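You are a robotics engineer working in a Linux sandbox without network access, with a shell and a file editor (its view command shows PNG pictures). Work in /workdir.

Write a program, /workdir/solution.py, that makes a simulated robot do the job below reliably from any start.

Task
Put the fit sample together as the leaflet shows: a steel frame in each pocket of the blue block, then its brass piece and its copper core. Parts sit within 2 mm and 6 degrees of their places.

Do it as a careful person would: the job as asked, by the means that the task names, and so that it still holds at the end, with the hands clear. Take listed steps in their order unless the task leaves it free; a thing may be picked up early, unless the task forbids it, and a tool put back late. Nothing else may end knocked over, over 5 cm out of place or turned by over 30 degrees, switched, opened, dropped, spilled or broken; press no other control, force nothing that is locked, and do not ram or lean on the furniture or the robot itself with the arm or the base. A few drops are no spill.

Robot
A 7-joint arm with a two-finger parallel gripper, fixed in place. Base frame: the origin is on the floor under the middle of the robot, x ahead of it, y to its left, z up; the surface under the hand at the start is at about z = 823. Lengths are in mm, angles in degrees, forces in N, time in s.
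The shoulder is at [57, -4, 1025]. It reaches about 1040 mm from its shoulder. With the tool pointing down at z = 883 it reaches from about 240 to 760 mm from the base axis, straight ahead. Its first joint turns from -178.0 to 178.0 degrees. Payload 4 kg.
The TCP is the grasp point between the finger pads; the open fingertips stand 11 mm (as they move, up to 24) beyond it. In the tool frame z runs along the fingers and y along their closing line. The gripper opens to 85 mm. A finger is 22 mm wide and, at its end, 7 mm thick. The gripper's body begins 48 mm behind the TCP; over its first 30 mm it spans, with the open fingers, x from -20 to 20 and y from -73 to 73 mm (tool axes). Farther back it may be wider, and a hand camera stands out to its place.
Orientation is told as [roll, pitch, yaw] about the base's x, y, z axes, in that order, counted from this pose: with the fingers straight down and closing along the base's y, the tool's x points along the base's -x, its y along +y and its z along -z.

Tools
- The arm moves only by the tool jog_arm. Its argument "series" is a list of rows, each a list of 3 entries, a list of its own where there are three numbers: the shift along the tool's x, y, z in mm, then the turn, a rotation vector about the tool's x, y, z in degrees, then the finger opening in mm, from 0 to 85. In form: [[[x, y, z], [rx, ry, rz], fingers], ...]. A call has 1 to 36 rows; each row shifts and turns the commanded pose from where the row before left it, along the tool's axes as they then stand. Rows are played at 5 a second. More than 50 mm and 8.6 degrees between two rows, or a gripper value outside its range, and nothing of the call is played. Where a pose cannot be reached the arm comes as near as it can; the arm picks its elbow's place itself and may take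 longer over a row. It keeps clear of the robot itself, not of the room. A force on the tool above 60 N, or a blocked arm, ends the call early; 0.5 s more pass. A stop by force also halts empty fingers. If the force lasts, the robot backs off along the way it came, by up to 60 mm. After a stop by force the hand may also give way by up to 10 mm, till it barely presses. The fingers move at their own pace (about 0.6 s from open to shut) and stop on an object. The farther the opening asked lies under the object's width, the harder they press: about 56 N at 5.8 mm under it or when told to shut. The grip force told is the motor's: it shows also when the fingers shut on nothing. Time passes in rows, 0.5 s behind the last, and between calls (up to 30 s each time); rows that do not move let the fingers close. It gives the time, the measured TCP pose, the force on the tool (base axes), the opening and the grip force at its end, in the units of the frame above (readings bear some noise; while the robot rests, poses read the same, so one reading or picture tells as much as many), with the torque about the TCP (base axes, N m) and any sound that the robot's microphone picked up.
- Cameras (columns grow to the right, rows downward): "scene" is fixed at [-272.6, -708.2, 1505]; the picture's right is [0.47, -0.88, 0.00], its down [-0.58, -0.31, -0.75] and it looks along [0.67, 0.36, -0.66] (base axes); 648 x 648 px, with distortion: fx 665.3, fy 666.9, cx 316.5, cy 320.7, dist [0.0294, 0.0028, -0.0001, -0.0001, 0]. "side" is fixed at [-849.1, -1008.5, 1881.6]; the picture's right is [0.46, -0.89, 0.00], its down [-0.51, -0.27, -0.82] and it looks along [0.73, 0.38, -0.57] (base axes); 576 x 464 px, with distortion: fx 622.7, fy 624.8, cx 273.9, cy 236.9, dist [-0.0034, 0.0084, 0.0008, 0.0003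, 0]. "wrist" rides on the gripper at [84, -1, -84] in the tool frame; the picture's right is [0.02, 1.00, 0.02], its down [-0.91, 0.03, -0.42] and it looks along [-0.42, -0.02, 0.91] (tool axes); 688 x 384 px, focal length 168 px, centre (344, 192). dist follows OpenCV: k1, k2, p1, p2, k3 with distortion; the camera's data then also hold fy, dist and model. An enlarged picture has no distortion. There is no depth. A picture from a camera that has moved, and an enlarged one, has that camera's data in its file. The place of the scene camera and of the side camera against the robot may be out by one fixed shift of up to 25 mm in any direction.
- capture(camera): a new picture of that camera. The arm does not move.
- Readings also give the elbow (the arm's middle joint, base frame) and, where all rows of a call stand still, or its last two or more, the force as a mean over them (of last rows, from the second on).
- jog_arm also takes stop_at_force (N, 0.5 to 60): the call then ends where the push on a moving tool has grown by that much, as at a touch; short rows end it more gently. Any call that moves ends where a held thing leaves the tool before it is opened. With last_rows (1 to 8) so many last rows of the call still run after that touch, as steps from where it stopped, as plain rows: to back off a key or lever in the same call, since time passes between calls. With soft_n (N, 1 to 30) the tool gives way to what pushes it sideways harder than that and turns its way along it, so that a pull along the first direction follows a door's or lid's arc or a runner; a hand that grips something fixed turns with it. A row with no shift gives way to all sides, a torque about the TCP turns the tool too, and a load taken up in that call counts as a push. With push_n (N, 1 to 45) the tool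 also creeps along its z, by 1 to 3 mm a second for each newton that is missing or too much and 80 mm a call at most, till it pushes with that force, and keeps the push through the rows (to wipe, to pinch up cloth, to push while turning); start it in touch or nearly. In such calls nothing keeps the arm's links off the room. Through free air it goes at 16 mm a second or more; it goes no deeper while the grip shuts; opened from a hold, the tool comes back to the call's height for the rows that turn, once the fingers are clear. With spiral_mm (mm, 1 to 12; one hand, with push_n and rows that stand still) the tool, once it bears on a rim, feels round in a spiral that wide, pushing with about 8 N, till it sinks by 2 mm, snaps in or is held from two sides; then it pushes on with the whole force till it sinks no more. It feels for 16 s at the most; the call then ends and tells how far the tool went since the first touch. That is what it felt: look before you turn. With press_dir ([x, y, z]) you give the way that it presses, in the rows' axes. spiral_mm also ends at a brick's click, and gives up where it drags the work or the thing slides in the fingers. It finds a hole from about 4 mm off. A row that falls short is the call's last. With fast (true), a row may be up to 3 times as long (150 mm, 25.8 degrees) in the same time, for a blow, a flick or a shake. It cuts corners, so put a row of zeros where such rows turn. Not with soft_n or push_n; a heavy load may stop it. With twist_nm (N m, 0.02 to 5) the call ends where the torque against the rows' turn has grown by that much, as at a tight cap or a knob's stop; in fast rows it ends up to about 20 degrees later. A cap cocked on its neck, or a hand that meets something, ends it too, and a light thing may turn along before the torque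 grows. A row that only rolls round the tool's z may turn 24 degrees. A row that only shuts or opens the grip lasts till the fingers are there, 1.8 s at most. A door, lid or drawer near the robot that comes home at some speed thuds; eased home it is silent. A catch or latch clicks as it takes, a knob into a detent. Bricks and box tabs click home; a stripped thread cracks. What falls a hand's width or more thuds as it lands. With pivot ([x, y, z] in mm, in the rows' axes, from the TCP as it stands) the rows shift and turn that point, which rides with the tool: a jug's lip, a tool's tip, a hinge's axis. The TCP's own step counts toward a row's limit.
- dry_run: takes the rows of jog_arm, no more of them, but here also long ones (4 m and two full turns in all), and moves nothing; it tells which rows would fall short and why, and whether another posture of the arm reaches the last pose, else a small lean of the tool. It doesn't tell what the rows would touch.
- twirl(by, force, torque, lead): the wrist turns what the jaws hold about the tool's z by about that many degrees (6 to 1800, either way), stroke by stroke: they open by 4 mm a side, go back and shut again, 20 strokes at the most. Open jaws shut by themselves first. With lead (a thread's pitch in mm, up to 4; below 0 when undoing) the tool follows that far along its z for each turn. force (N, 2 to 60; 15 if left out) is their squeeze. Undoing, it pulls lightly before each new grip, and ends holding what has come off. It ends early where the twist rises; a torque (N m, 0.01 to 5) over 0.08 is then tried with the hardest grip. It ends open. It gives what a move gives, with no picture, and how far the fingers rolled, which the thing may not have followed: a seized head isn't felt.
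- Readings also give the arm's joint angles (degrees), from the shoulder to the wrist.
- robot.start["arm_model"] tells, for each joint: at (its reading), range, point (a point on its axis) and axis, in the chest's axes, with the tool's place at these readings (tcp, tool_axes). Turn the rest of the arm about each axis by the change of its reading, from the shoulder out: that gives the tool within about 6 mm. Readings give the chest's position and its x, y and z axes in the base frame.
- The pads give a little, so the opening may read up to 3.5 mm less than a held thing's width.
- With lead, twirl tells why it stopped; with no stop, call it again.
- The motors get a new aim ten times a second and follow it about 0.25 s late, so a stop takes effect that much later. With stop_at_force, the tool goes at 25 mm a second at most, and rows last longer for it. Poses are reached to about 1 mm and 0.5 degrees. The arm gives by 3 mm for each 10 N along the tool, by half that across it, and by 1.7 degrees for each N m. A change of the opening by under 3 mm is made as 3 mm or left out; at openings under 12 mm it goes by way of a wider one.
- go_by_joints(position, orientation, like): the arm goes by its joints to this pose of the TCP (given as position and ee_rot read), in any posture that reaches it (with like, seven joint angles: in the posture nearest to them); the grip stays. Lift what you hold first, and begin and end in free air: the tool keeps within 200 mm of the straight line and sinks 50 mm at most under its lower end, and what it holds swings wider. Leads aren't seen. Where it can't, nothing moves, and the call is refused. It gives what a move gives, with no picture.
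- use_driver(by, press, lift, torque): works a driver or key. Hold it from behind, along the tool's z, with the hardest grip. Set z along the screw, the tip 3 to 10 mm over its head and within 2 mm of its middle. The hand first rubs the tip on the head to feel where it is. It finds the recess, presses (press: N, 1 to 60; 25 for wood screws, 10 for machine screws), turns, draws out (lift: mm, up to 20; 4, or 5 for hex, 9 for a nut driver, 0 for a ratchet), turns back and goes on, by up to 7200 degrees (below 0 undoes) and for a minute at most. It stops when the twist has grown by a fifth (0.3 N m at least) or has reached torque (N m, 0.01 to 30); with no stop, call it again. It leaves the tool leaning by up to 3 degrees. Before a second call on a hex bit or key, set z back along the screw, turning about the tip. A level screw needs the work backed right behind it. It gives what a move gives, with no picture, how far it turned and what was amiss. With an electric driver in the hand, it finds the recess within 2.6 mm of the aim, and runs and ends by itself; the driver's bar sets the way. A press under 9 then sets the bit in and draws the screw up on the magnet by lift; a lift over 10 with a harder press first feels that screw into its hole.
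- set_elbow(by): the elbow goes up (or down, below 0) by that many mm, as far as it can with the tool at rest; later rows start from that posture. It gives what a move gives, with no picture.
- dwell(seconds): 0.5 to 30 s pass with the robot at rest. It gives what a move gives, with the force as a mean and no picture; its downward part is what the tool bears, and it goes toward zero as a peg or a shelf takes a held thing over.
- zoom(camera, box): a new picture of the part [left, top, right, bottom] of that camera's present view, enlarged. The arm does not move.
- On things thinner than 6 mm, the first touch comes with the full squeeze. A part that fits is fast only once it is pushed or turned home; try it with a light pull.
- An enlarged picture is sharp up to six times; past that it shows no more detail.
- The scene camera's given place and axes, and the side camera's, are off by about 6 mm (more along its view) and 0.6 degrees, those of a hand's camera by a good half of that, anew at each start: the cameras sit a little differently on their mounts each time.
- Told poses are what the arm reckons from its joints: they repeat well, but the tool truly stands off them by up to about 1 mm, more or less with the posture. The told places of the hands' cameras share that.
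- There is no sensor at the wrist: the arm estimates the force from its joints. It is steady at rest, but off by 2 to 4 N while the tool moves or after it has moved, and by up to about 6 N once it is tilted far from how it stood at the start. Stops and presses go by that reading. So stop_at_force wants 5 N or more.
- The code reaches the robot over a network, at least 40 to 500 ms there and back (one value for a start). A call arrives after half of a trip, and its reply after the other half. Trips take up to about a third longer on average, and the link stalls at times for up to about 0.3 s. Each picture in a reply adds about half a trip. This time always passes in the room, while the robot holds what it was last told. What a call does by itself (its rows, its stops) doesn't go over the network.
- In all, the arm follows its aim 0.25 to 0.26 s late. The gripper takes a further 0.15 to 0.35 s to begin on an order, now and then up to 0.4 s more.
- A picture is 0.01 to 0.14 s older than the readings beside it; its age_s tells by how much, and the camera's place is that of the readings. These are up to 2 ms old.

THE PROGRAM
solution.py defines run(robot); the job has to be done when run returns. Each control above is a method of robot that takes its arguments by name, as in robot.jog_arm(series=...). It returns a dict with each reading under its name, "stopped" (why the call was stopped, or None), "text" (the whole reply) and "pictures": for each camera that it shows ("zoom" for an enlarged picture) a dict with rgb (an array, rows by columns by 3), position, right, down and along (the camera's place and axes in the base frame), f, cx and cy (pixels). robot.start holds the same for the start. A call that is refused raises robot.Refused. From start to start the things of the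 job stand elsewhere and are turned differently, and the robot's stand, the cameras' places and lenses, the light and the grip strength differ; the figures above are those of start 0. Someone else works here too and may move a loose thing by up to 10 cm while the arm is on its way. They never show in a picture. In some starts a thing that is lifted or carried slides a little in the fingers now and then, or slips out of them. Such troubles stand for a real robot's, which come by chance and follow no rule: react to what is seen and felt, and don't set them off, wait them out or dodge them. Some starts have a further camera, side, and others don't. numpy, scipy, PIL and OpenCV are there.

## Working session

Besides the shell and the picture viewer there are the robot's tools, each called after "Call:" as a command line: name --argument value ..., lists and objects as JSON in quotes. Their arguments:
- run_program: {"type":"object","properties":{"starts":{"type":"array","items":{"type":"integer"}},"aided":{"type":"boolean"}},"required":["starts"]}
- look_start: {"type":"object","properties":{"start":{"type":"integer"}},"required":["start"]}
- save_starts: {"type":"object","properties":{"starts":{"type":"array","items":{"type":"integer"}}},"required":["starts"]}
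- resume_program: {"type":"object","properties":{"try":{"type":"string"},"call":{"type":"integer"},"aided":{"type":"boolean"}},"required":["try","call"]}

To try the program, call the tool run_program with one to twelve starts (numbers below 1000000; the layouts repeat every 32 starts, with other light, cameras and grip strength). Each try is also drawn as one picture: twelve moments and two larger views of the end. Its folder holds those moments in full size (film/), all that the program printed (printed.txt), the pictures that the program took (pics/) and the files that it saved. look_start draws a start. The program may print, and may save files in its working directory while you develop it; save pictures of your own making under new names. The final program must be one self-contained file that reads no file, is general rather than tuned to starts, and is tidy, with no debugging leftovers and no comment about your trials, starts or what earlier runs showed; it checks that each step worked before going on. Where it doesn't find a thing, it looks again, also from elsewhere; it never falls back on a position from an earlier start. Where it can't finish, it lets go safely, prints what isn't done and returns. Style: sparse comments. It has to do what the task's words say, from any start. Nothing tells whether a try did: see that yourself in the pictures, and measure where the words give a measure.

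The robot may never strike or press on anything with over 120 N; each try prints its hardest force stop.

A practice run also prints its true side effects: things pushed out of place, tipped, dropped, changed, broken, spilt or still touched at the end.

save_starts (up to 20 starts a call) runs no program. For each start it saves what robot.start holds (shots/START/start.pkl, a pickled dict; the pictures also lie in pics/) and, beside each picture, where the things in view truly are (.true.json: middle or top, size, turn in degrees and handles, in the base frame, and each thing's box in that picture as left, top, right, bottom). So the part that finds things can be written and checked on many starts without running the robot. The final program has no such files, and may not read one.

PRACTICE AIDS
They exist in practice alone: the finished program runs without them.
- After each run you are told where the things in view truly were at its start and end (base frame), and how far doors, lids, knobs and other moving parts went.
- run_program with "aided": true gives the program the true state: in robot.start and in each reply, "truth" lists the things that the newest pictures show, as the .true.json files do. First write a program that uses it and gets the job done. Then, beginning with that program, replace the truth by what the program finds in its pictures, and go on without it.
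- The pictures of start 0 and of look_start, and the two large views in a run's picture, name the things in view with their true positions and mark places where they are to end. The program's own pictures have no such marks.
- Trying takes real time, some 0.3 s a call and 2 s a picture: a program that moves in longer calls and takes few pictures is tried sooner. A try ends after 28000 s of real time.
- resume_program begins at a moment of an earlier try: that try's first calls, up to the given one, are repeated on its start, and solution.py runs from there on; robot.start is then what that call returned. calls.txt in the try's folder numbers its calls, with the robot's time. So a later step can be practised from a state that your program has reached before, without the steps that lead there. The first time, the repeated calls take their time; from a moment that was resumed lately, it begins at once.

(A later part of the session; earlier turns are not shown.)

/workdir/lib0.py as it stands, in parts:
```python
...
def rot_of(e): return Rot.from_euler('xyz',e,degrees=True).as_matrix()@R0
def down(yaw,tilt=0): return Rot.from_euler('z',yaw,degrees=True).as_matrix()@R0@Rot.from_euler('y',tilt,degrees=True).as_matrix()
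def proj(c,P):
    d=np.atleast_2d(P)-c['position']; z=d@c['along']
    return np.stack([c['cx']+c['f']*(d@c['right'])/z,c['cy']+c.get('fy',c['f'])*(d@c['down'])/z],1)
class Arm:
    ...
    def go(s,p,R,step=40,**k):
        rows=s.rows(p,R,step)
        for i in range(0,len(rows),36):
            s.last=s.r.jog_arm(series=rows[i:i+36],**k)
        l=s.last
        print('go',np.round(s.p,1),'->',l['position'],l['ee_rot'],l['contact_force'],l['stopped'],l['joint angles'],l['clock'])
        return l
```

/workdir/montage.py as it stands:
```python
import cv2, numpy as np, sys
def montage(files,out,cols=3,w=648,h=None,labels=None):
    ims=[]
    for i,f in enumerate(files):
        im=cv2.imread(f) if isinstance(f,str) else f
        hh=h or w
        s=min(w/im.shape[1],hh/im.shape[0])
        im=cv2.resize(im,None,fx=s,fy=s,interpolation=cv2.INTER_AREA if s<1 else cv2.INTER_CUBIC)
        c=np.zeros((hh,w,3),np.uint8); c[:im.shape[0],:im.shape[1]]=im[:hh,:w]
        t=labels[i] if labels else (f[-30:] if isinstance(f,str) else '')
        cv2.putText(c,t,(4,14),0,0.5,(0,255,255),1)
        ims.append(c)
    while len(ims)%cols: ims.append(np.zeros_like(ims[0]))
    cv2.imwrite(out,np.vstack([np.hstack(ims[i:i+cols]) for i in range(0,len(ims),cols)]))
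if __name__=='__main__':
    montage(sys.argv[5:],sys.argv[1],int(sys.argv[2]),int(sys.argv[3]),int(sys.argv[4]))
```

View /workdir/my/a.png

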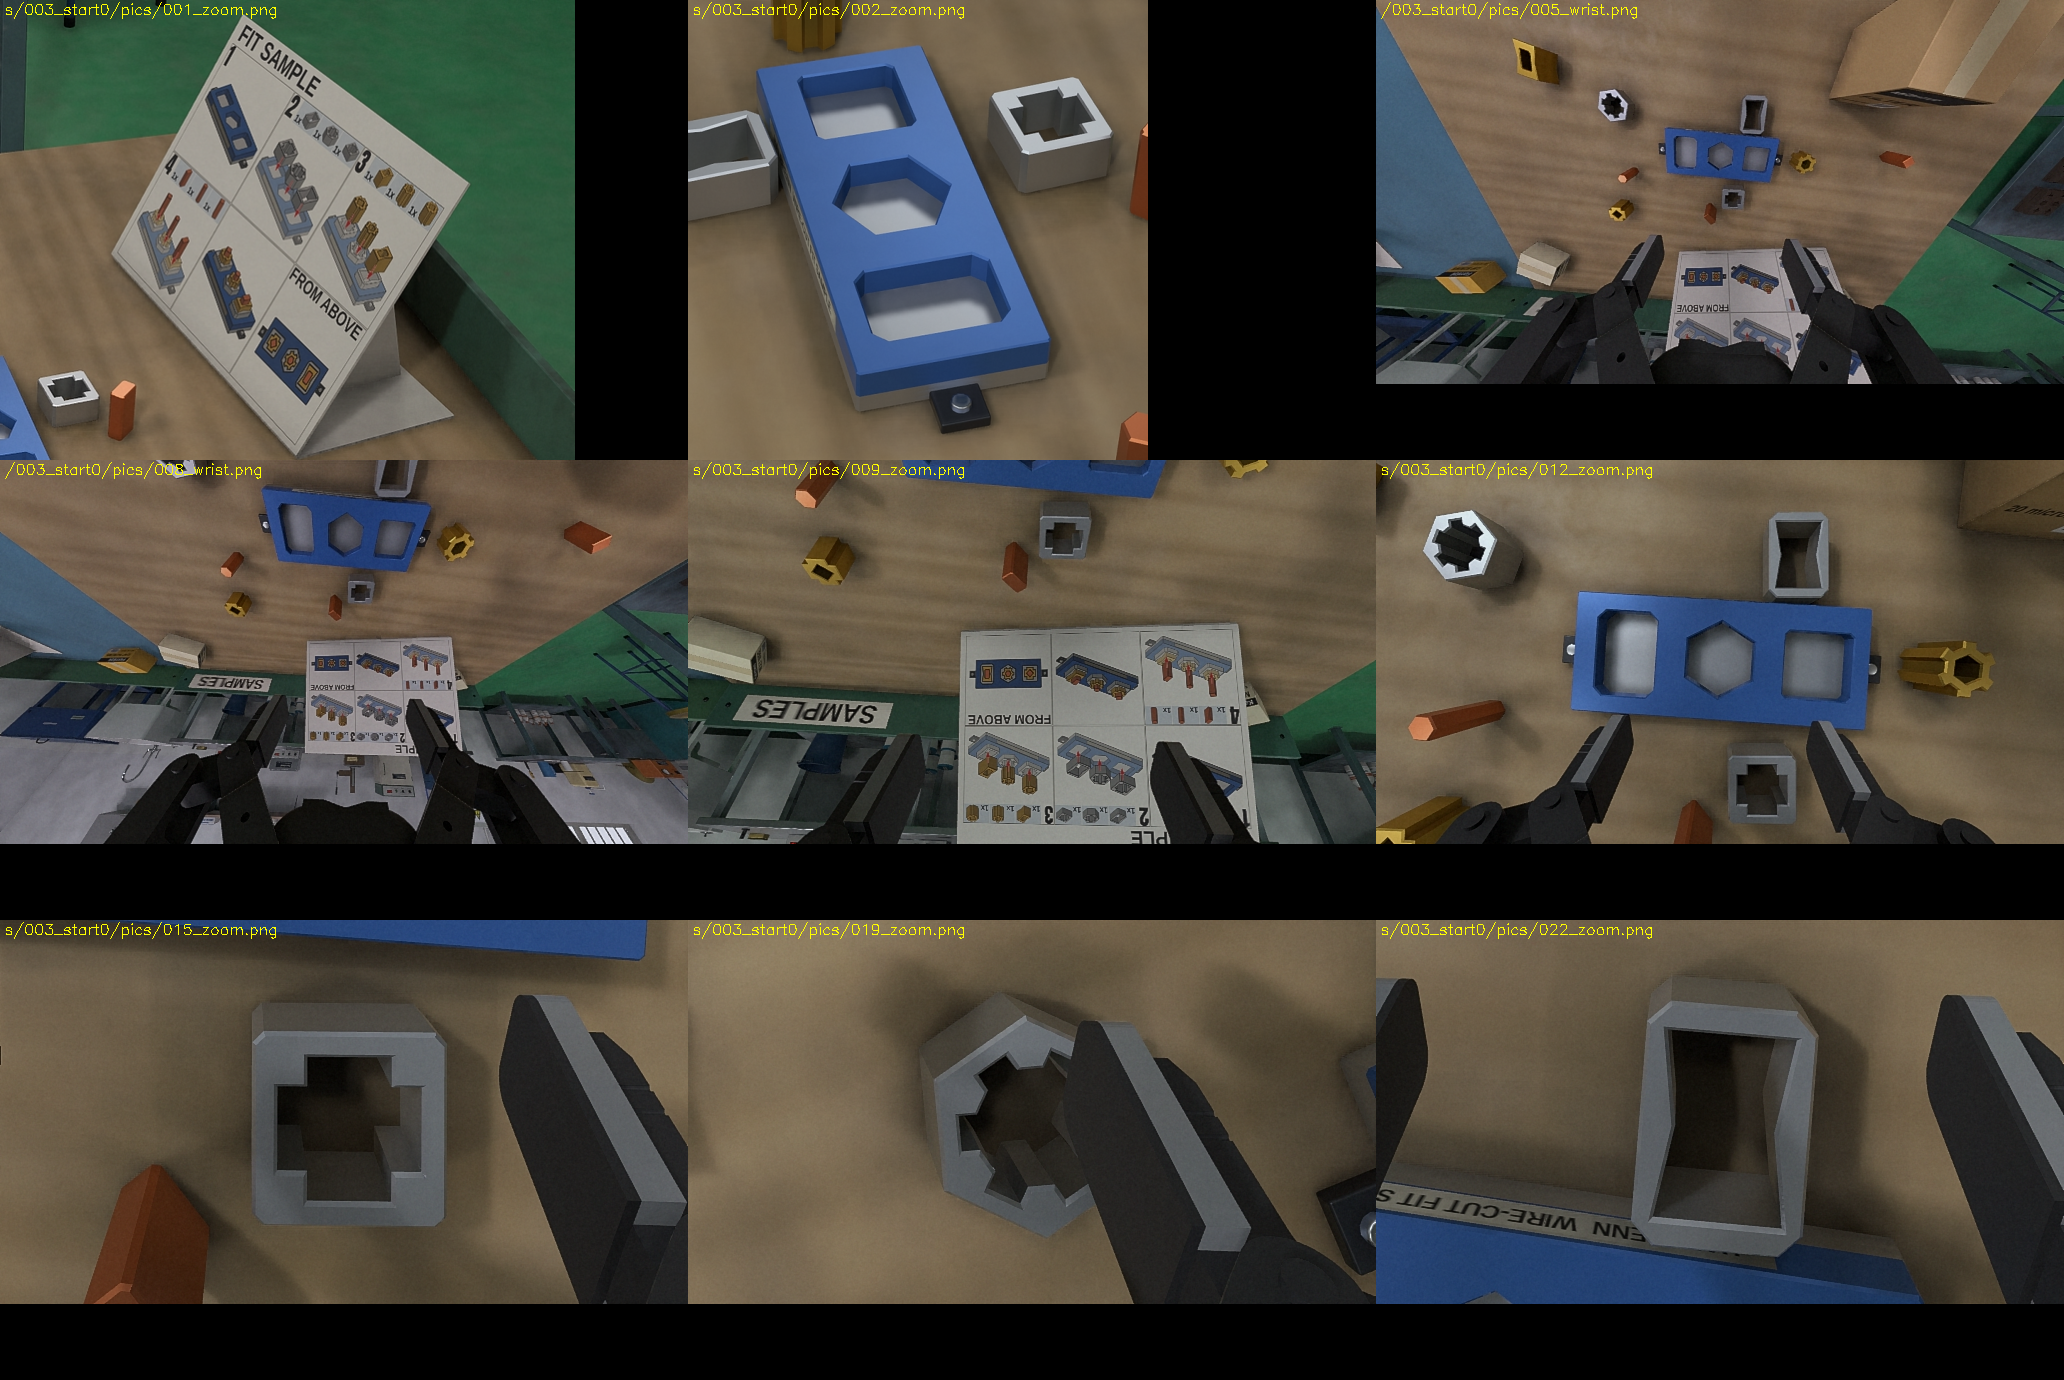

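```bash
cd /workdir; python3 -c "
import json,pickle,glob,numpy as np
A={}
for i in range(32):
    T={}
    for f in glob.glob(f'shots/{i}/pics/*.true.json'):
        for t in json.load(open(f))['things']: T[t['name']]=t
    A[i]=T
    P=[t for n,t in T.items() if n.split()[-1] in('core','frame','piece')]
    O=[(n,t['size'],t['centre'][:2]) for n,t in T.items() if t not in P]
    r=[np.hypot(*t['centre'][:2]) for t in P]
    s=pickle.load(open(f'shots/{i}/start.pkl','rb'))
    d=min(np.hypot(a['centre'][0]-b['centre'][0],a['centre'][1]-b['centre'][1]) for a in P for b in P if a is not b)
    print(i,len(P),'z',P[0]['foot_top_z'][0],'hand+',round(s['position'][2]-P[0]['foot_top_z'][0]),'r',int(min(r)),int(max(r)),'dmin',int(d),'tilt',max(t['tilt'] for t in P),T['oblong frame']['size'],T['waisted piece']['size'][2],T['oblong core']['size'][2],'j7',s['joint angles'][6],O)
pickle.dump(A,open('my/truth.pkl','wb'))
"
cat lib0.py > solution.py; cat >> solution.py <<'E'
def zoom_at(robot,cam,c,rad):
    u=proj(cam,c)[0]; h=max(32,rad*cam['f']/((c-cam['position'])@cam['along'])); w=h*688/384
    x0=np.clip(u[0]-w,0,688-2*w); y0=np.clip(u[1]-h,0,384-2*h)
    return robot.zoom(camera='wrist',box=[int(x0),int(y0),int(x0+2*w),int(y0+2*h)])
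def run(robot):
    a=Arm(robot); log=[]
    T={t['name']:t for t in robot.start['truth']}
    w=robot.start['pictures']['wrist']; R=a.R
    cp=R.T@(w['position']-a.p); cR=R.T@np.stack([w['right'],w['down'],w['along']],1)
    def cam():
        R=rot_of(a.last['ee_rot']); M=R@cR
        return dict(position=np.array(a.last['position'])+R@cp,right=M[:,0],down=M[:,1],along=M[:,2],f=w['f'],cx=344,cy=192)
    z0=T['square core']['foot_top_z'][0]
    a.go([400,-300,z0+300],down(-120)); a.go([330,-330,z0+300],down(-225))
    print(robot.dry_run(series=[[[500,0,0],[0,0,0],85],[[-500,0,200],[0,0,0],85],[[0,0,0],[0,0,200],85]]))
    r=robot.capture(camera='wrist'); r['name']='all'; r['pose']=a.last; log.append(r)
    T['block']=dict(centre=[400,-420,0],foot_top_z=[z0,z0+25])
    for n in ['block','square frame','hexagon frame','oblong frame','cross piece','splined piece','waisted piece','hexagon core','oblong core','square core']:
        t=T[n]; c=np.array(t['centre'],float); c[2]=t['foot_top_z'][1]
        az=np.degrees(np.arctan2(c[1],c[0]))
        for rel,off,hh in [(-180,0,0),(-180,70,0),(-60,70,0),(-180,0,60),(-300,70,0)]:
            R=down(az+rel)
            p=c-R@(cp-[off,0,0]); p[2]=z0+85+hh+(40 if n=='block' else 0)
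            a.go(p,R)
            r=zoom_at(robot,cam(),c,90 if n=='block' else 42); r['name']=n; r['pose']=a.last; log.append(r)
        a.go(a.p,down(az-180))
    pickle.dump(log,open('log.pkl','wb'))
E
```

```text
0 9 z 823.0 hand+ 265 r 469 735 dmin 64 tilt 0 [46.0, 66.0, 29.0] 42.0 56.0 j7 153.6 [('filter carton', [105.0, 105.0, 158.0], [448.0, -105.0])]
1 9 z 712.0 hand+ 316 r 392 673 dmin 71 tilt 0 [46.0, 65.0, 25.0] 36.0 48.0 j7 -95.7 []
2 9 z 616.0 hand+ 326 r 371 703 dmin 79 tilt 0 [41.0, 59.0, 22.0] 32.0 42.0 j7 148.2 [('filter carton', [96.0, 96.0, 144.0], [486.0, 96.0]), ('way oil bottle', [69.0, 69.0, 184.0], [388.0, -55.0])]
3 9 z 635.0 hand+ 324 r 474 737 dmin 45 tilt 0 [42.0, 61.0, 22.0] 33.0 43.0 j7 -91.4 [('large round billet', [129.0, 129.0, 129.0], [201.0, -430.0])]
4 9 z 656.0 hand+ 351 r 544 796 dmin 90 tilt 0 [45.0, 64.0, 23.0] 34.0 44.0 j7 -140.2 [('mixing beaker', [79.0, 77.0, 122.0], [291.0, -296.0])]
5 9 z 770.0 hand+ 328 r 435 648 dmin 58 tilt 0 [44.0, 64.0, 27.0] 40.0 52.0 j7 -120.8 [('skimmings cup', [75.0, 73.0, 93.0], [26.0, -378.0])]
6 9 z 591.0 hand+ 267 r 370 692 dmin 87 tilt 0 [44.0, 63.0, 21.0] 30.0 40.0 j7 -139.5 []
7 9 z 745.0 hand+ 255 r 451 763 dmin 60 tilt 0 [41.0, 59.0, 26.0] 38.0 51.0 j7 -155.2 []
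8 9 z 696.0 hand+ 258 r 432 821 dmin 84 tilt 0 [44.0, 63.0, 24.0] 35.0 47.0 j7 -106.2 [('filter carton', [94.0, 94.0, 140.0], [396.0, -771.0])]
9 9 z 677.0 hand+ 242 r 512 803 dmin 67 tilt 0 [42.0, 60.0, 23.0] 34.0 45.0 j7 -109.4 []
10 9 z 742.0 hand+ 312 r 471 760 dmin 61 tilt 0 [45.0, 65.0, 26.0] 38.0 50.0 j7 -136.4 [('cutting gel tub', [110.0, 110.0, 106.0], [201.0, -348.0])]
11 9 z 723.0 hand+ 329 r 471 741 dmin 66 tilt 0 [41.0, 59.0, 25.0] 37.0 49.0 j7 -132.7 [('cutting gel tub', [110.0, 110.0, 106.0], [299.0, -607.0])]
12 9 z 904.0 hand+ 272 r 427 750 dmin 58 tilt 0 [48.0, 69.0, 32.0] 46.0 61.0 j7 -154.8 [('filter carton', [106.0, 106.0, 159.0], [709.0, -109.0])]
13 9 z 675.0 hand+ 258 r 527 789 dmin 71 tilt 0 [46.0, 66.0, 24.0] 35.0 46.0 j7 -123.8 [('way oil bottle', [74.0, 74.0, 199.0], [351.0, -275.0])]
14 9 z 805.0 hand+ 319 r 374 761 dmin 67 tilt 0 [46.0, 66.0, 28.0] 41.0 54.0 j7 141.6 []
15 9 z 681.0 hand+ 295 r 347 754 dmin 73 tilt 0 [43.0, 62.0, 24.0] 35.0 45.0 j7 -129.8 []
16 9 z 754.0 hand+ 336 r 490 824 dmin 68 tilt 0 [46.0, 66.0, 26.0] 39.0 51.0 j7 -125.4 []
17 9 z 753.0 hand+ 310 r 427 727 dmin 70 tilt 0 [44.0, 64.0, 26.0] 39.0 51.0 j7 -106.7 []
18 9 z 703.0 hand+ 351 r 343 731 dmin 66 tilt 0 [45.0, 65.0, 25.0] 36.0 48.0 j7 140.5 []
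19 9 z 734.0 hand+ 303 r 373 762 dmin 98 tilt 0 [47.0, 68.0, 26.0] 38.0 50.0 j7 -120.9 [('large round billet', [146.0, 146.0, 146.0], [163.0, -435.0]), ('way oil bottle', [75.0, 75.0, 200.0], [443.0, -101.0])]
20 9 z 680.0 hand+ 262 r 344 652 dmin 48 tilt 0 [40.0, 58.0, 24.0] 35.0 46.0 j7 -111.3 [('leaflet', [406.0, 168.0, 225.0], [454.0, -672.0])]
21 9 z 675.0 hand+ 310 r 532 799 dmin 96 tilt 0 [44.0, 64.0, 24.0] 35.0 46.0 j7 -155.5 [('large round billet', [145.0, 145.0, 145.0], [470.0, -160.0])]
22 9 z 684.0 hand+ 342 r 498 890 dmin 74 tilt 0 [47.0, 68.0, 24.0] 36.0 47.0 j7 -134.0 []
23 9 z 728.0 hand+ 305 r 401 751 dmin 84 tilt 0 [45.0, 64.0, 26.0] 38.0 50.0 j7 -139.3 []
24 9 z 680.0 hand+ 246 r 419 822 dmin 65 tilt 0 [45.0, 64.0, 24.0] 35.0 46.0 j7 -135.2 [('cutting gel tub', [109.0, 109.0, 105.0], [267.0, -479.0])]
25 9 z 646.0 hand+ 326 r 408 761 dmin 61 tilt 0 [42.0, 60.0, 23.0] 33.0 44.0 j7 -106.7 []
26 9 z 892.0 hand+ 307 r 508 703 dmin 44 tilt 0 [47.0, 67.0, 31.0] 45.0 60.0 j7 -130.5 []
27 9 z 659.0 hand+ 304 r 466 753 dmin 66 tilt 0 [41.0, 59.0, 23.0] 34.0 45.0 j7 -145.3 []
28 9 z 672.0 hand+ 342 r 529 902 dmin 56 tilt 0 [46.0, 66.0, 23.0] 34.0 45.0 j7 -159.5 [('large round billet', [134.0, 134.0, 134.0], [347.0, -308.0])]
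29 9 z 707.0 hand+ 294 r 409 727 dmin 76 tilt 0 [44.0, 64.0, 25.0] 37.0 48.0 j7 -156.6 [('way oil bottle', [70.0, 70.0, 186.0], [381.0, -87.0]), ('cutting gel tub', [115.0, 115.0, 111.0], [806.0, -119.0])]
30 9 z 659.0 hand+ 257 r 382 713 dmin 43 tilt 0 [40.0, 58.0, 23.0] 34.0 45.0 j7 -135.5 [('way oil bottle', [67.0, 67.0, 180.0], [456.0, -39.0]), ('leaflet', [415.0, 192.0, 242.0], [537.0, -696.0])]
31 9 z 819.0 hand+ 251 r 574 813 dmin 70 tilt 0 [48.0, 69.0, 29.0] 42.0 55.0 j7 -113.9 []
```

Call:
run_program --starts '[23]' --aided true

```text
start 23: the program crashed; ended at 27 s after 21 calls; force stops 0; side effects: none; picture: runs/004_start23/film.png
truly, at the start (base frame, mm): square frame middle [460.0, -564.0, 741.0], turned 57.0 degrees; cross piece middle [547.0, -516.0, 747.0], turned -150.0 degrees; square core middle [-12.0, -683.0, 753.0], turned 172.0 degrees; hexagon frame middle [22.0, -605.0, 741.0], turned -7.0 degrees; splined piece middle [504.0, -285.0, 747.0], turned 159.0 degrees; hexagon core middle [242.0, -640.0, 753.0], turned 46.0 degrees; oblong frame middle [319.0, -674.0, 741.0], turned 48.0 degrees; waisted piece middle [380.0, -499.0, 747.0], turned -69.0 degrees; oblong core middle [263.0, -303.0, 753.0], turned -81.0 degrees
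truly, at the end (base frame, mm): square frame middle [460.0, -564.0, 741.0], turned 57.0 degrees; cross piece middle [547.0, -516.0, 747.0], turned -150.0 degrees; square core middle [-12.0, -683.0, 753.0], turned 172.0 degrees; hexagon frame middle [22.0, -605.0, 741.0], turned -7.0 degrees; splined piece middle [504.0, -285.0, 747.0], turned 159.0 degrees; hexagon core middle [242.0, -640.0, 753.0], turned 46.0 degrees; oblong frame middle [319.0, -674.0, 741.0], turned 48.0 degrees; waisted piece middle [380.0, -499.0, 747.0], turned -69.0 degrees; oblong core middle [263.0, -303.0, 753.0], turned -81.0 degrees
yaw': 48.0, 'tilt': 0, 'foot_top_z': [728.0, 754.0]}, {'name': 'waisted piece', 'centre': [380.0, -499.0, 747.0], 'size': [33.0, 49.0, 38.0], 'yaw': -69.0, 'tilt': 0, 'foot_top_z': [728.0, 766.0]}, {'name': 'oblong core', 'centre': [263.0, -303.0, 753.0], 'size': [16.0, 27.0, 50.0], 'yaw': -81.0, 'tilt': 0, 'foot_top_z': [728.0, 778.0]}], 'pictures': {}}
go [ 344.6 -362.7  853. ] -> [436.7, -245.9, 853.7] [0.0, -0.3, -91.6] [-0.3, -0.3, 1.5] None [10.8, 77.7, 104.9, 103.8, -74.3, 100.9, -175.5] 6.0
go [ 392.8 -413.3  853. ] -> [438.7, -176.1, 854.0] [0.2, -0.6, -91.5] [1.4, -0.3, -0.6] None [16.9, 89.2, 119.5, 110.1, -78.4, 116.7, -175.4] 7.2
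go [ 397.8 -429.5  853. ] -> [446.6, -160.9, 853.8] [-0.2, -0.1, 28.3] [-0.5, 0.8, -0.6] None [24.8, 67.6, 96.4, 109.8, -67.0, 88.0, -65.8] 11.2
go [ 344.6 -362.7  913. ] -> [436.7, -245.6, 914.6] [-0.1, -0.4, -91.6] [0.0, 0.8, -0.1] None [9.4, 75.8, 113.4, 99.1, -71.1, 109.5, -175.5] 15.2
go [ 409.3 -417.1  853. ] -> [435.1, -243.4, 913.1] [0.4, -0.2, -94.2] [-0.1, -0.9, 0.2] None [7.0, 81.4, 120.2, 100.0, -75.2, 117.5, -175.2] 16.3
go [ 409.3 -417.1  853. ] -> [435.0, -243.4, 912.8] [-0.1, -0.1, 25.8] [0.1, -0.9, 0.0] None [13.1, 57.1, 92.0, 100.0, -57.4, 86.2, -67.8] 20.4
go [ 409.1 -502.6  813. ] -> [353.4, -216.9, 872.5] [-0.1, -0.2, 21.3] [-0.3, 0.5, -1.0] None [15.9, 56.6, 94.5, 118.4, -58.4, 78.3, -58.2] 21.8
go [ 453.4 -556.8  813. ] -> [288.1, -242.5, 871.9] [0.0, -0.3, 21.3] [-0.4, 0.2, -0.1] None [8.2, 53.0, 95.3, 123.9, -56.1, 74.3, -46.0] 23.1
go [ 457.1 -573.3  813. ] -> [271.7, -240.9, 872.6] [-0.2, 0.2, 141.5] [0.9, 0.8, -0.6] None [1.2, 29.1, 69.2, 125.8, -37.1, 49.4, 52.9] 27.1
Traceback (most recent call last):
  File "solution.py", line 53, in run
    r=zoom_at(robot,cam(),c,90 if n=='block' else 42); r['name']=n; r['pose']=a.last; log.append(r)
  File "solution.py", line 32, in zoom_at
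    return robot.zoom(camera='wrist',box=[int(x0),int(y0),int(x0+2*w),int(y0+2*h)])
           ~~~~~~~~~~^^^^^^^^^^^^^^^^^^^^^^^^^^^^^^^^^^^^^^^^^^^^^^^^^^^^^^^^^^^^^^
Refused: -236 is not a number from 0 to 688
```

```bash
cd /workdir; grep -o "^{'stopped.*'truth" runs/004_start23/printed.txt | cut -c1-1200; python3 -c "
import json,pickle,glob,numpy as np
A=pickle.load(open('my/truth.pkl','rb'))
for i in range(32):
    T=A[i]
    P=[t for n,t in T.items() if n.split()[-1] in('core','frame','piece')]
    s=pickle.load(open(f'shots/{i}/start.pkl','rb')); m=s['arm_model']
    C=np.array(s['chest position']); X=np.array(s['chest axes'])
    sh=C+np.array(m['point'][0])@X; sh[2]=(C+np.array(m['point'][1])@X)[2]
    d=sorted([(int(np.linalg.norm(np.array(t['centre'][:2]+[t['foot_top_z'][1]+310])-sh)),t['name']) for t in P])
    print(i,sh.round(),X[0],d[0],d[-3:],m['range'][3],m['range'][5])
"
```

```text
{'stopped': None, 'text': 'would fall short: row 1, 2, 3 (row 1: joint 6, 7 at its end (1 is at the shoulder); short by 440.0 mm and 0.0 degrees; another posture of the arm reaches the last pose)', 'would fall short': 'row 1, 2, 3 (row 1: joint 6, 7 at its end (1 is at the shoulder); short by 440.0 mm and 0.0 degrees; another posture of the arm reaches the last pose)', 'truth
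0 [  60.    0. 1025.] [1. 0. 0.] (446, 'oblong frame') [(630, 'hexagon core'), (668, 'oblong core'), (728, 'cross piece')] [2.0, 145.0] [-117.0, 117.0]
1 [  60.   -0. 1025.] [ 1.e+00 -4.e-04  0.e+00] (349, 'square frame') [(622, 'cross piece'), (635, 'square core'), (643, 'oblong frame')] [2.0, 145.0] [-117.0, 117.0]
2 [  60.    0. 1025.] [1.e+00 5.e-04 0.e+00] (338, 'oblong frame') [(595, 'square core'), (613, 'square frame'), (674, 'cross piece')] [2.0, 145.0] [-117.0, 117.0]
3 [  60.   -0. 1025.] [1. 0. 0.] (436, 'hexagon core') [(658, 'splined piece'), (670, 'hexagon frame'), (700, 'waisted piece')] [2.0, 145.0] [-117.0, 117.0]
4 [  60.   -0. 1025.] [ 1.e+00 -2.e-04  0.e+00] (534, 'oblong frame') [(721, 'hexagon frame'), (768, 'hexagon core'), (788, 'square frame')] [2.0, 145.0] [-117.0, 117.0]
5 [  60.    0. 1025.] [ 1.e+00 -4.e-04  0.e+00] (425, 'oblong core') [(581, 'hexagon frame'), (594, 'waisted piece'), (638, 'splined piece')] [2.0, 145.0] [-117.0, 117.0]
6 [  60.    0. 1025.] [1.e+00 3.e-04 0.e+00] (351, 'oblong frame') [(620, 'square frame'), (643, 'splined piece'), (659, 'hexagon core')] [2.0, 145.0] [-117.0, 117.0]
7 [  60.    0. 1025.] [1.e+00 2.e-04 0.e+00] (406, 'oblong frame') [(693, 'square frame'), (716, 'square core'), (741, 'hexagon frame')] [2.0, 145.0] [-117.0, 117.0]
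8 [  60.    0. 1025.] [1. 0. 0.] (390, 'cross piece') [(670, 'splined piece'), (732, 'waisted piece'), (783, 'oblong frame')] [2.0, 145.0] [-117.0, 117.0]
9 [  60.    0. 1025.] [1. 0. 0.] (466, 'splined piece') [(692, 'oblong core'), (732, 'square core'), (775, 'square frame')] [2.0, 145.0] [-117.0, 117.0]
10 [  60.    0. 1025.] [1.e+00 4.e-04 0.e+00] (424, 'hexagon frame') [(715, 'hexagon core'), (727, 'oblong core'), (734, 'splined piece')] [2.0, 145.0] [-117.0, 117.0]
11 [  60.   -0. 1025.] [ 1.e+00 -4.e-04  0.e+00] (414, 'oblong frame') [(595, 'cross piece'), (647, 'hexagon frame'), (700, 'oblong core')] [2.0, 145.0] [-117.0, 117.0]
12 [  60.    0. 1025.] [ 1.e+00 -4.e-04  0.e+00] (452, 'square frame') [(676, 'square core'), (726, 'hexagon core'), (760, 'splined piece')] [2.0, 145.0] [-117.0, 117.0]
13 [  60.    0. 1025.] [1. 0. 0.] (473, 'waisted piece') [(734, 'oblong frame'), (741, 'hexagon frame'), (755, 'cross piece')] [2.0, 145.0] [-117.0, 117.0]
14 [  60.   -0. 1025.] [1. 0. 0.] (337, 'hexagon frame') [(617, 'waisted piece'), (619, 'square frame'), (727, 'cross piece')] [2.0, 145.0] [-117.0, 117.0]
15 [  60.   -0. 1025.] [1.e+00 4.e-04 0.e+00] (287, 'square frame') [(656, 'hexagon core'), (662, 'oblong core'), (699, 'cross piece')] [2.0, 145.0] [-117.0, 117.0]
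16 [  60.   -0. 1025.] [1.e+00 4.e-04 0.e+00] (457, 'hexagon core') [(716, 'square core'), (749, 'cross piece'), (783, 'splined piece')] [2.0, 145.0] [-117.0, 117.0]
17 [  60.    0. 1025.] [1. 0. 0.] (411, 'hexagon frame') [(656, 'square core'), (677, 'splined piece'), (714, 'oblong frame')] [2.0, 145.0] [-117.0, 117.0]
18 [  60.    0. 1025.] [1.e+00 2.e-04 0.e+00] (306, 'oblong frame') [(664, 'hexagon frame'), (683, 'square frame'), (687, 'square core')] [2.0, 145.0] [-117.0, 117.0]
19 [  60.   -0. 1025.] [1. 0. 0.] (339, 'square core') [(660, 'square frame'), (669, 'oblong frame'), (721, 'cross piece')] [2.0, 145.0] [-117.0, 117.0]
20 [  60.    0. 1025.] [1. 0. 0.] (313, 'hexagon frame') [(605, 'cross piece'), (613, 'splined piece'), (613, 'square frame')] [2.0, 145.0] [-117.0, 117.0]
21 [  60.    0. 1025.] [ 1.e+00 -4.e-04  0.e+00] (487, 'hexagon frame') [(736, 'hexagon core'), (749, 'oblong frame'), (766, 'cross piece')] [2.0, 145.0] [-117.0, 117.0]
22 [  60.    0. 1025.] [ 1.e+00 -2.e-04  0.e+00] (442, 'oblong core') [(690, 'hexagon core'), (785, 'waisted piece'), (861, 'cross piece')] [2.0, 145.0] [-117.0, 117.0]
23 [  60.    0. 1025.] [1.e+00 4.e-04 0.e+00] (370, 'oblong core') [(692, 'square frame'), (711, 'cross piece'), (723, 'oblong frame')] [2.0, 145.0] [-117.0, 117.0]
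24 [  60.    0. 1025.] [1.e+00 4.e-04 0.e+00] (365, 'hexagon frame') [(646, 'square frame'), (715, 'square core'), (763, 'waisted piece')] [2.0, 145.0] [-117.0, 117.0]
25 [  60.    0. 1025.] [1. 0. 0.] (370, 'oblong frame') [(633, 'oblong core'), (656, 'cross piece'), (713, 'hexagon core')] [2.0, 145.0] [-117.0, 117.0]
26 [  60.    0. 1025.] [1. 0. 0.] (508, 'splined piece') [(684, 'hexagon core'), (687, 'oblong frame'), (718, 'square frame')] [2.0, 145.0] [-117.0, 117.0]
27 [  60.    0. 1025.] [ 1.e+00 -4.e-04  0.e+00] (430, 'oblong core') [(654, 'waisted piece'), (699, 'square core'), (715, 'cross piece')] [2.0, 145.0] [-117.0, 117.0]
28 [  60.    0. 1025.] [1. 0. 0.] (501, 'oblong core') [(711, 'cross piece'), (853, 'square frame'), (867, 'hexagon frame')] [2.0, 145.0] [-117.0, 117.0]
29 [  60.    0. 1025.] [1. 0. 0.] (393, 'oblong core') [(617, 'waisted piece'), (628, 'hexagon frame'), (702, 'cross piece')] [2.0, 145.0] [-117.0, 117.0]
30 [  60.   -0. 1025.] [1. 0. 0.] (350, 'oblong core') [(630, 'splined piece'), (670, 'cross piece'), (673, 'square core')] [2.0, 145.0] [-117.0, 117.0]
31 [  60.   -0. 1025.] [ 1.e+00 -4.e-04  0.e+00] (550, 'oblong core') [(701, 'hexagon frame'), (752, 'square frame'), (803, 'hexagon core')] [2.0, 145.0] [-117.0, 117.0]
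```

```bash
cd /workdir; cat > lib0.py <<'E'
import numpy as np, cv2, pickle, time
from scipy.spatial.transform import Rotation as Rot
np.set_printoptions(precision=2,suppress=True,linewidth=200)
R0=np.diag([-1.,1.,-1.])
def rot_of(e): return Rot.from_euler('xyz',e,degrees=True).as_matrix()@R0
def att(h,tilt=0): return Rot.from_euler('ZY',[h+180,tilt],degrees=True).as_matrix()@R0
def proj(c,P):
    d=np.atleast_2d(P)-c['position']; z=d@c['along']
    return np.stack([c['cx']+c['f']*(d@c['right'])/z,c['cy']+c.get('fy',c['f'])*(d@c['down'])/z],1)
def azim(p): return np.degrees(np.arctan2(p[1],p[0]-60))
class Arm:
    def __init__(s,robot):
        s.r=robot; s.last=robot.start; s.p=np.array(robot.start['position']); s.R=rot_of(robot.start['ee_rot']); s.g=85
        h=robot.start['ee_rot'][2]+180; want=robot.start['joint angles'][6]+azim(s.p)
        s.h=h+360*round((want-h)/360); s.t=0; s.log=[]
        w=robot.start['pictures'].get('wrist') or robot.capture(camera='wrist')['pictures']['wrist']; s.f=w['f']
        s.cp=s.R.T@(w['position']-s.p); s.cR=s.R.T@np.stack([w['right'],w['down'],w['along']],1)
    def cam(s):
        R=rot_of(s.last['ee_rot']); M=R@s.cR
        return dict(position=np.array(s.last['position'])+R@s.cp,right=M[:,0],down=M[:,1],along=M[:,2],f=s.f,cx=344,cy=192)
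    def show(s,tag='go'):
        l=s.last
        e=np.degrees(Rot.from_matrix(rot_of(l['ee_rot'])@s.R.T).as_rotvec())
        print(tag,np.round(s.p,1),'err',np.array(l['position'])-s.p,e,'F',l['contact_force'],l['stopped'],l['joint angles'],l['grip_width'],l['grasp_force'],l['clock'])
    def go(s,p,h=None,t=None,step=40,quiet=False,**k):
        p=np.array(p,float); h=s.h if h is None else h; t=s.t if t is None else t
        n=int(max(1,np.ceil(np.linalg.norm(p-s.p)/step),np.ceil(np.hypot(h-s.h,t-s.t)/7.5)))
        rows=[]; R=s.R
        for i in range(1,n+1):
            Rn=att(s.h+(h-s.h)*i/n,s.t+(t-s.t)*i/n)
            rows.append([(R.T@(p-s.p)/n).tolist(),Rot.from_matrix(R.T@Rn).as_rotvec(degrees=True).tolist(),s.g]); R=Rn
        s.p=p;s.R=R;s.h=h;s.t=t
        for i in range(0,len(rows),36):
            s.last=s.r.jog_arm(series=rows[i:i+36],**k)
        if not quiet: s.show()
        return s.last
    def zoom(s,c,rad,name=''):
        cam=s.cam()
        u=proj(cam,c)[0]; h=np.clip(rad*cam['f']/((c-cam['position'])@cam['along']),32,192); w=h*688/384
        x0=np.clip(u[0]-w,0,688-2*w); y0=np.clip(u[1]-h,0,384-2*h)
        r=s.r.zoom(camera='wrist',box=[int(x0),int(y0),int(x0+2*w),int(y0+2*h)])
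        r['name']=name; r['pose']=s.last; s.log.append(r); return r
    def capture(s,name='',camera='wrist'):
        r=s.r.capture(camera=camera)
        r['name']=name; r['pose']=s.last; s.log.append(r); return r
    def save(s): pickle.dump(s.log,open('log.pkl','wb'))
E
cat lib0.py > solution.py; cat >> solution.py <<'E'
def run(robot):
    a=Arm(robot)
    try: work(robot,a)
    finally: a.save()
def work(robot,a):
    T={t['name']:t for t in robot.start['truth']}
    z0=T['square core']['foot_top_z'][0]
    a.go([330,-330,z0+300],-50)
    a.go(a.p); a.go(a.p)
    for i in range(4): a.go(a.p+[0.3,0,0])
    a.capture('all')
    T['block']=dict(centre=[340,-385,0],foot_top_z=[z0,z0+25])
    for n in ['block','square frame','hexagon frame','oblong frame','cross piece','splined piece','waisted piece','hexagon core','oblong core','square core']:
        t=T[n]; c=np.array(t['centre'],float); c[2]=t['foot_top_z'][1]
        az=azim(c)
        for rel,off,hh in [(0,0,0),(0,70,0),(120,70,0),(0,0,60),(-120,70,0)]:
            R=att(az+rel)
            p=c-R@(a.cp-[off,0,0]); p[2]=z0+85+hh+(40 if n=='block' else 0)
            a.go(p,az+rel)
            a.zoom(c,90 if n=='block' else 42,n)
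        a.go(a.p,az)
E
```

```text
(no output)
```

Call:
run_program --starts '[1]' --aided true

```text
start 1: the program ran to its end; ended at 230 s after 118 calls; force stops 0; side effects: none; picture: runs/005_start1/film.png
truly, at the start (base frame, mm): square frame middle [297.0, -256.0, 725.0], turned 138.0 degrees; cross piece middle [596.0, -314.0, 730.0], turned 118.0 degrees; square core middle [377.0, -549.0, 736.0], turned 25.0 degrees; hexagon frame middle [523.0, -334.0, 725.0], turned -34.0 degrees; splined piece middle [390.0, -466.0, 730.0], turned 167.0 degrees; hexagon core middle [181.0, -562.0, 736.0], turned 96.0 degrees; oblong frame middle [-8.0, -640.0, 725.0], turned -26.0 degrees; waisted piece middle [163.0, -409.0, 730.0], turned 52.0 degrees; oblong core middle [158.0, -480.0, 736.0], turned 97.0 degrees
truly, at the end (base frame, mm): square frame middle [297.0, -256.0, 725.0], turned 138.0 degrees; cross piece middle [596.0, -314.0, 730.0], turned 118.0 degrees; square core middle [377.0, -549.0, 736.0], turned 25.0 degrees; hexagon frame middle [514.0, -258.0, 725.0], turned -35.0 degrees; splined piece middle [390.0, -466.0, 730.0], turned 167.0 degrees; hexagon core middle [181.0, -562.0, 736.0], turned 96.0 degrees; oblong frame middle [-8.0, -640.0, 725.0], turned -26.0 degrees; waisted piece middle [163.0, -409.0, 730.0], turned 52.0 degrees; oblong core middle [158.0, -480.0, 736.0], turned 97.0 degrees; leaflet middle [561.0, -618.0, 823.0], turned -138.0 degrees; cutting gel tub middle [116.0, -841.0, 765.0], turned 124.0 degrees
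54.8, -15.8] 85.3 0.1 169.2
go [ 175.7 -566.9  797. ] err [-2.13  0.01 -0.6 ] [-0.07 -0.07 -0.15] F [-0.2, -0.7, 1.1] None [-102.2, 61.3, -50.4, 74.7, 47.9, 65.5, 89.5] 85.3 0.1 173.5
go [ 164.7 -486.6  857. ] err [-2.05  0.55  1.2 ] [-0.08 -0.12 -0.15] F [1.1, -0.7, -0.5] None [-94.7, 39.7, -26.9, 91.2, 20.9, 54.0, -17.1] 85.3 0.0 177.8
go [ 187.9 -564.1  797. ] err [-1.58  0.31  0.1 ] [ 0.06 -0.13 -0.25] F [0.0, -1.3, -0.4] None [-74.3, 50.4, 6.2, 76.0, -6.1, 53.9, -116.2] 85.3 0.1 182.1
go [ 187.9 -564.1  797. ] err [-1.98  0.41  0.3 ] [ 0.06  0.22 -0.15] F [1.7, -0.1, 0.2] None [-89.2, 53.0, -23.0, 75.2, 22.3, 56.3, -16.0] 85.3 0.1 186.5
go [ 142.5 -404.4  797. ] err [-1.76  0.58  0.4 ] [-0.1  -0.02 -0.34] F [1.3, 0.7, -0.3] None [-94.5, 37.3, -22.5, 111.5, 23.5, 35.6, -22.0] 85.3 0.0 188.6
go [ 156.5 -473.   797. ] err [-0.76  0.07  0.  ] [ 0.1   0.02 -0.24] F [-0.2, -0.5, -0.9] None [-93.5, 43.7, -23.4, 97.1, 23.2, 44.1, -19.8] 85.3 0.1 190.2
go [ 152.7 -484.8  797. ] err [-1.58  0.05  0.  ] [-0.15 -0.13 -0.04] F [1.2, 0.3, 0.0] None [-109.4, 54.8, -52.7, 94.5, 50.5, 57.2, 80.6] 85.3 0.1 194.6
go [ 142.5 -404.4  857. ] err [-1.26  0.58  0.7 ] [-0.2  -0.04 -0.04] F [0.6, 0.4, 0.6] None [-98.9, 31.2, -28.5, 108.3, 20.4, 45.3, -19.2] 85.3 0.1 198.9
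go [ 164.9 -482.2  797. ] err [-1.56 -0.01  0.7 ] [ 0.25  0.13 -0.24] F [-0.3, -1.2, 0.5] None [-74.1, 41.9, 6.2, 95.4, -5.9, 43.3, -115.7] 85.3 0.0 203.3
go [ 164.9 -482.2  797. ] err [-1.96 -0.31 -0.1 ] [ 0.1   0.02 -0.14] F [1.8, -0.3, 0.2] None [-93.9, 45.2, -25.7, 94.7, 25.3, 46.1, -21.7] 85.3 0.2 207.6
go [ 338.3 -482.2  797. ] err [-2.21 -1.61  0.9 ] [ 0.14 -0.04 -0.5 ] F [0.6, -1.0, -0.3] None [-76.2, 52.2, -29.5, 80.1, 28.2, 55.2, -20.5] 85.3 0.0 210.1
go [ 373.3 -542.8  797. ] err [-2.91 -0.79 -0.2 ] [ 0.45  0.03 -0.4 ] F [1.1, 0.8, -0.3] None [-72.4, 60.1, -28.5, 60.9, 26.9, 65.3, -15.3] 85.3 0.1 211.7
go [ 373.5 -555.3  797. ] err [-2.49 -0.91  0.2 ] [-0.1  -0.17 -0.  ] F [1.0, 0.4, -0.3] None [-79.7, 67.6, -51.9, 57.8, 49.2, 73.6, 95.8] 85.3 0.1 216.8
go [ 338.3 -482.2  857. ] err [-1.71 -0.51  0.2 ] [-0.17 -0.1  -0.2 ] F [1.6, 0.7, -0.3] None [-75.9, 46.9, -29.4, 77.8, 24.2, 61.2, -17.5] 85.3 0.2 221.2
go [ 384.2 -548.9  797. ] err [-1.8 -0.  -0.8] [ 0.2 -0.1 -0.2] F [1.1, 0.1, -0.1] None [-59.1, 58.0, 1.6, 58.9, -1.7, 63.3, -119.4] 85.3 0.1 225.4
go [ 384.2 -548.9  797. ] err [-2.4 -0.9 -0.3] [ 0.   0.  -0.1] F [0.7, -0.9, -0.1] None [-70.3, 60.8, -26.0, 58.2, 24.8, 65.8, -14.0] 85.3 0.1 229.8
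```

```bash
cd /workdir; head -12 runs/005_start1/printed.txt | cut -c1-100; ls runs/005_start1; python3 -c "
import pickle,cv2
from montage import montage
L=pickle.load(open('runs/005_start1/log.pkl','rb'))
ims=[];lab=[]
for i,r in enumerate(L[1:]):
    if i%5 in (0,1):
        ims.append(r['pictures']['zoom']['rgb'][:,144:544,::-1].copy()); lab.append(r['name'])
montage(ims,'my/a.png',5,400,384,lab)
"
```

```text
go [ 330. -330. 1012.] err [-0.1 -0.3 -0.3] [-0.14  0.01  0.1 ] F [-0.2, -0.1, 0.9] None [-73.5, 21.
go [ 330. -330. 1012.] err [-0.1 -0.3 -0.4] [-0.08 -0.06 -0.2 ] F [-0.4, -0.1, 1.1] None [-73.5, 21.
go [ 330. -330. 1012.] err [-0.1 -0.3 -0.4] [-0.08 -0.06 -0.2 ] F [-0.4, -0.2, 1.1] None [-73.5, 21.
go [ 330.3 -330.  1012. ] err [-0.4 -0.3 -0.4] [-0.08 -0.06 -0.2 ] F [-0.4, -0.2, 1.1] None [-73.5, 
go [ 330.6 -330.  1012. ] err [-0.7 -0.3 -0.4] [-0.08 -0.06 -0.2 ] F [-0.4, -0.2, 1.1] None [-73.5, 
go [ 330.9 -330.  1012. ] err [ 0.1 -0.4 -0.2] [-0.08 -0.06 -0.2 ] F [-0.9, -1.6, 0.3] None [-73.4, 
go [ 331.2 -330.  1012. ] err [-0.2 -0.4 -0.2] [-0.08 -0.06 -0.2 ] F [-0.9, -1.6, 0.3] None [-73.4, 
go [ 294.5 -322.6  837. ] err [ 0.19 -0.48 -0.6 ] [ 0.22  0.04 -0.03] F [0.7, -0.6, -0.5] None [-71.
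go [ 335.7 -379.2  837. ] err [ 0.42 -0.76 -0.8 ] [ 0.3   0.1  -0.03] F [-0.2, -0.6, -0.1] None [-70
go [ 337.2 -391.6  837. ] err [-0.27 -0.98 -0.7 ] [-0.12 -0.27  0.27] F [0.6, 0.5, 0.0] None [-86.3,
go [ 294.5 -322.6  897. ] err [-0.21 -0.48 -0.2 ] [-0.22 -0.04  0.07] F [1.4, 0.4, 0.2] None [-75.0,
go [ 347.1 -384.1  837. ] err [-0.45  0.04 -0.5 ] [0.19 0.12 0.07] F [0.6, 0.0, -0.2] None [-50.1, 3
calls.txt
film
film.png
log.pkl
pics
printed.txt
solution.py
```

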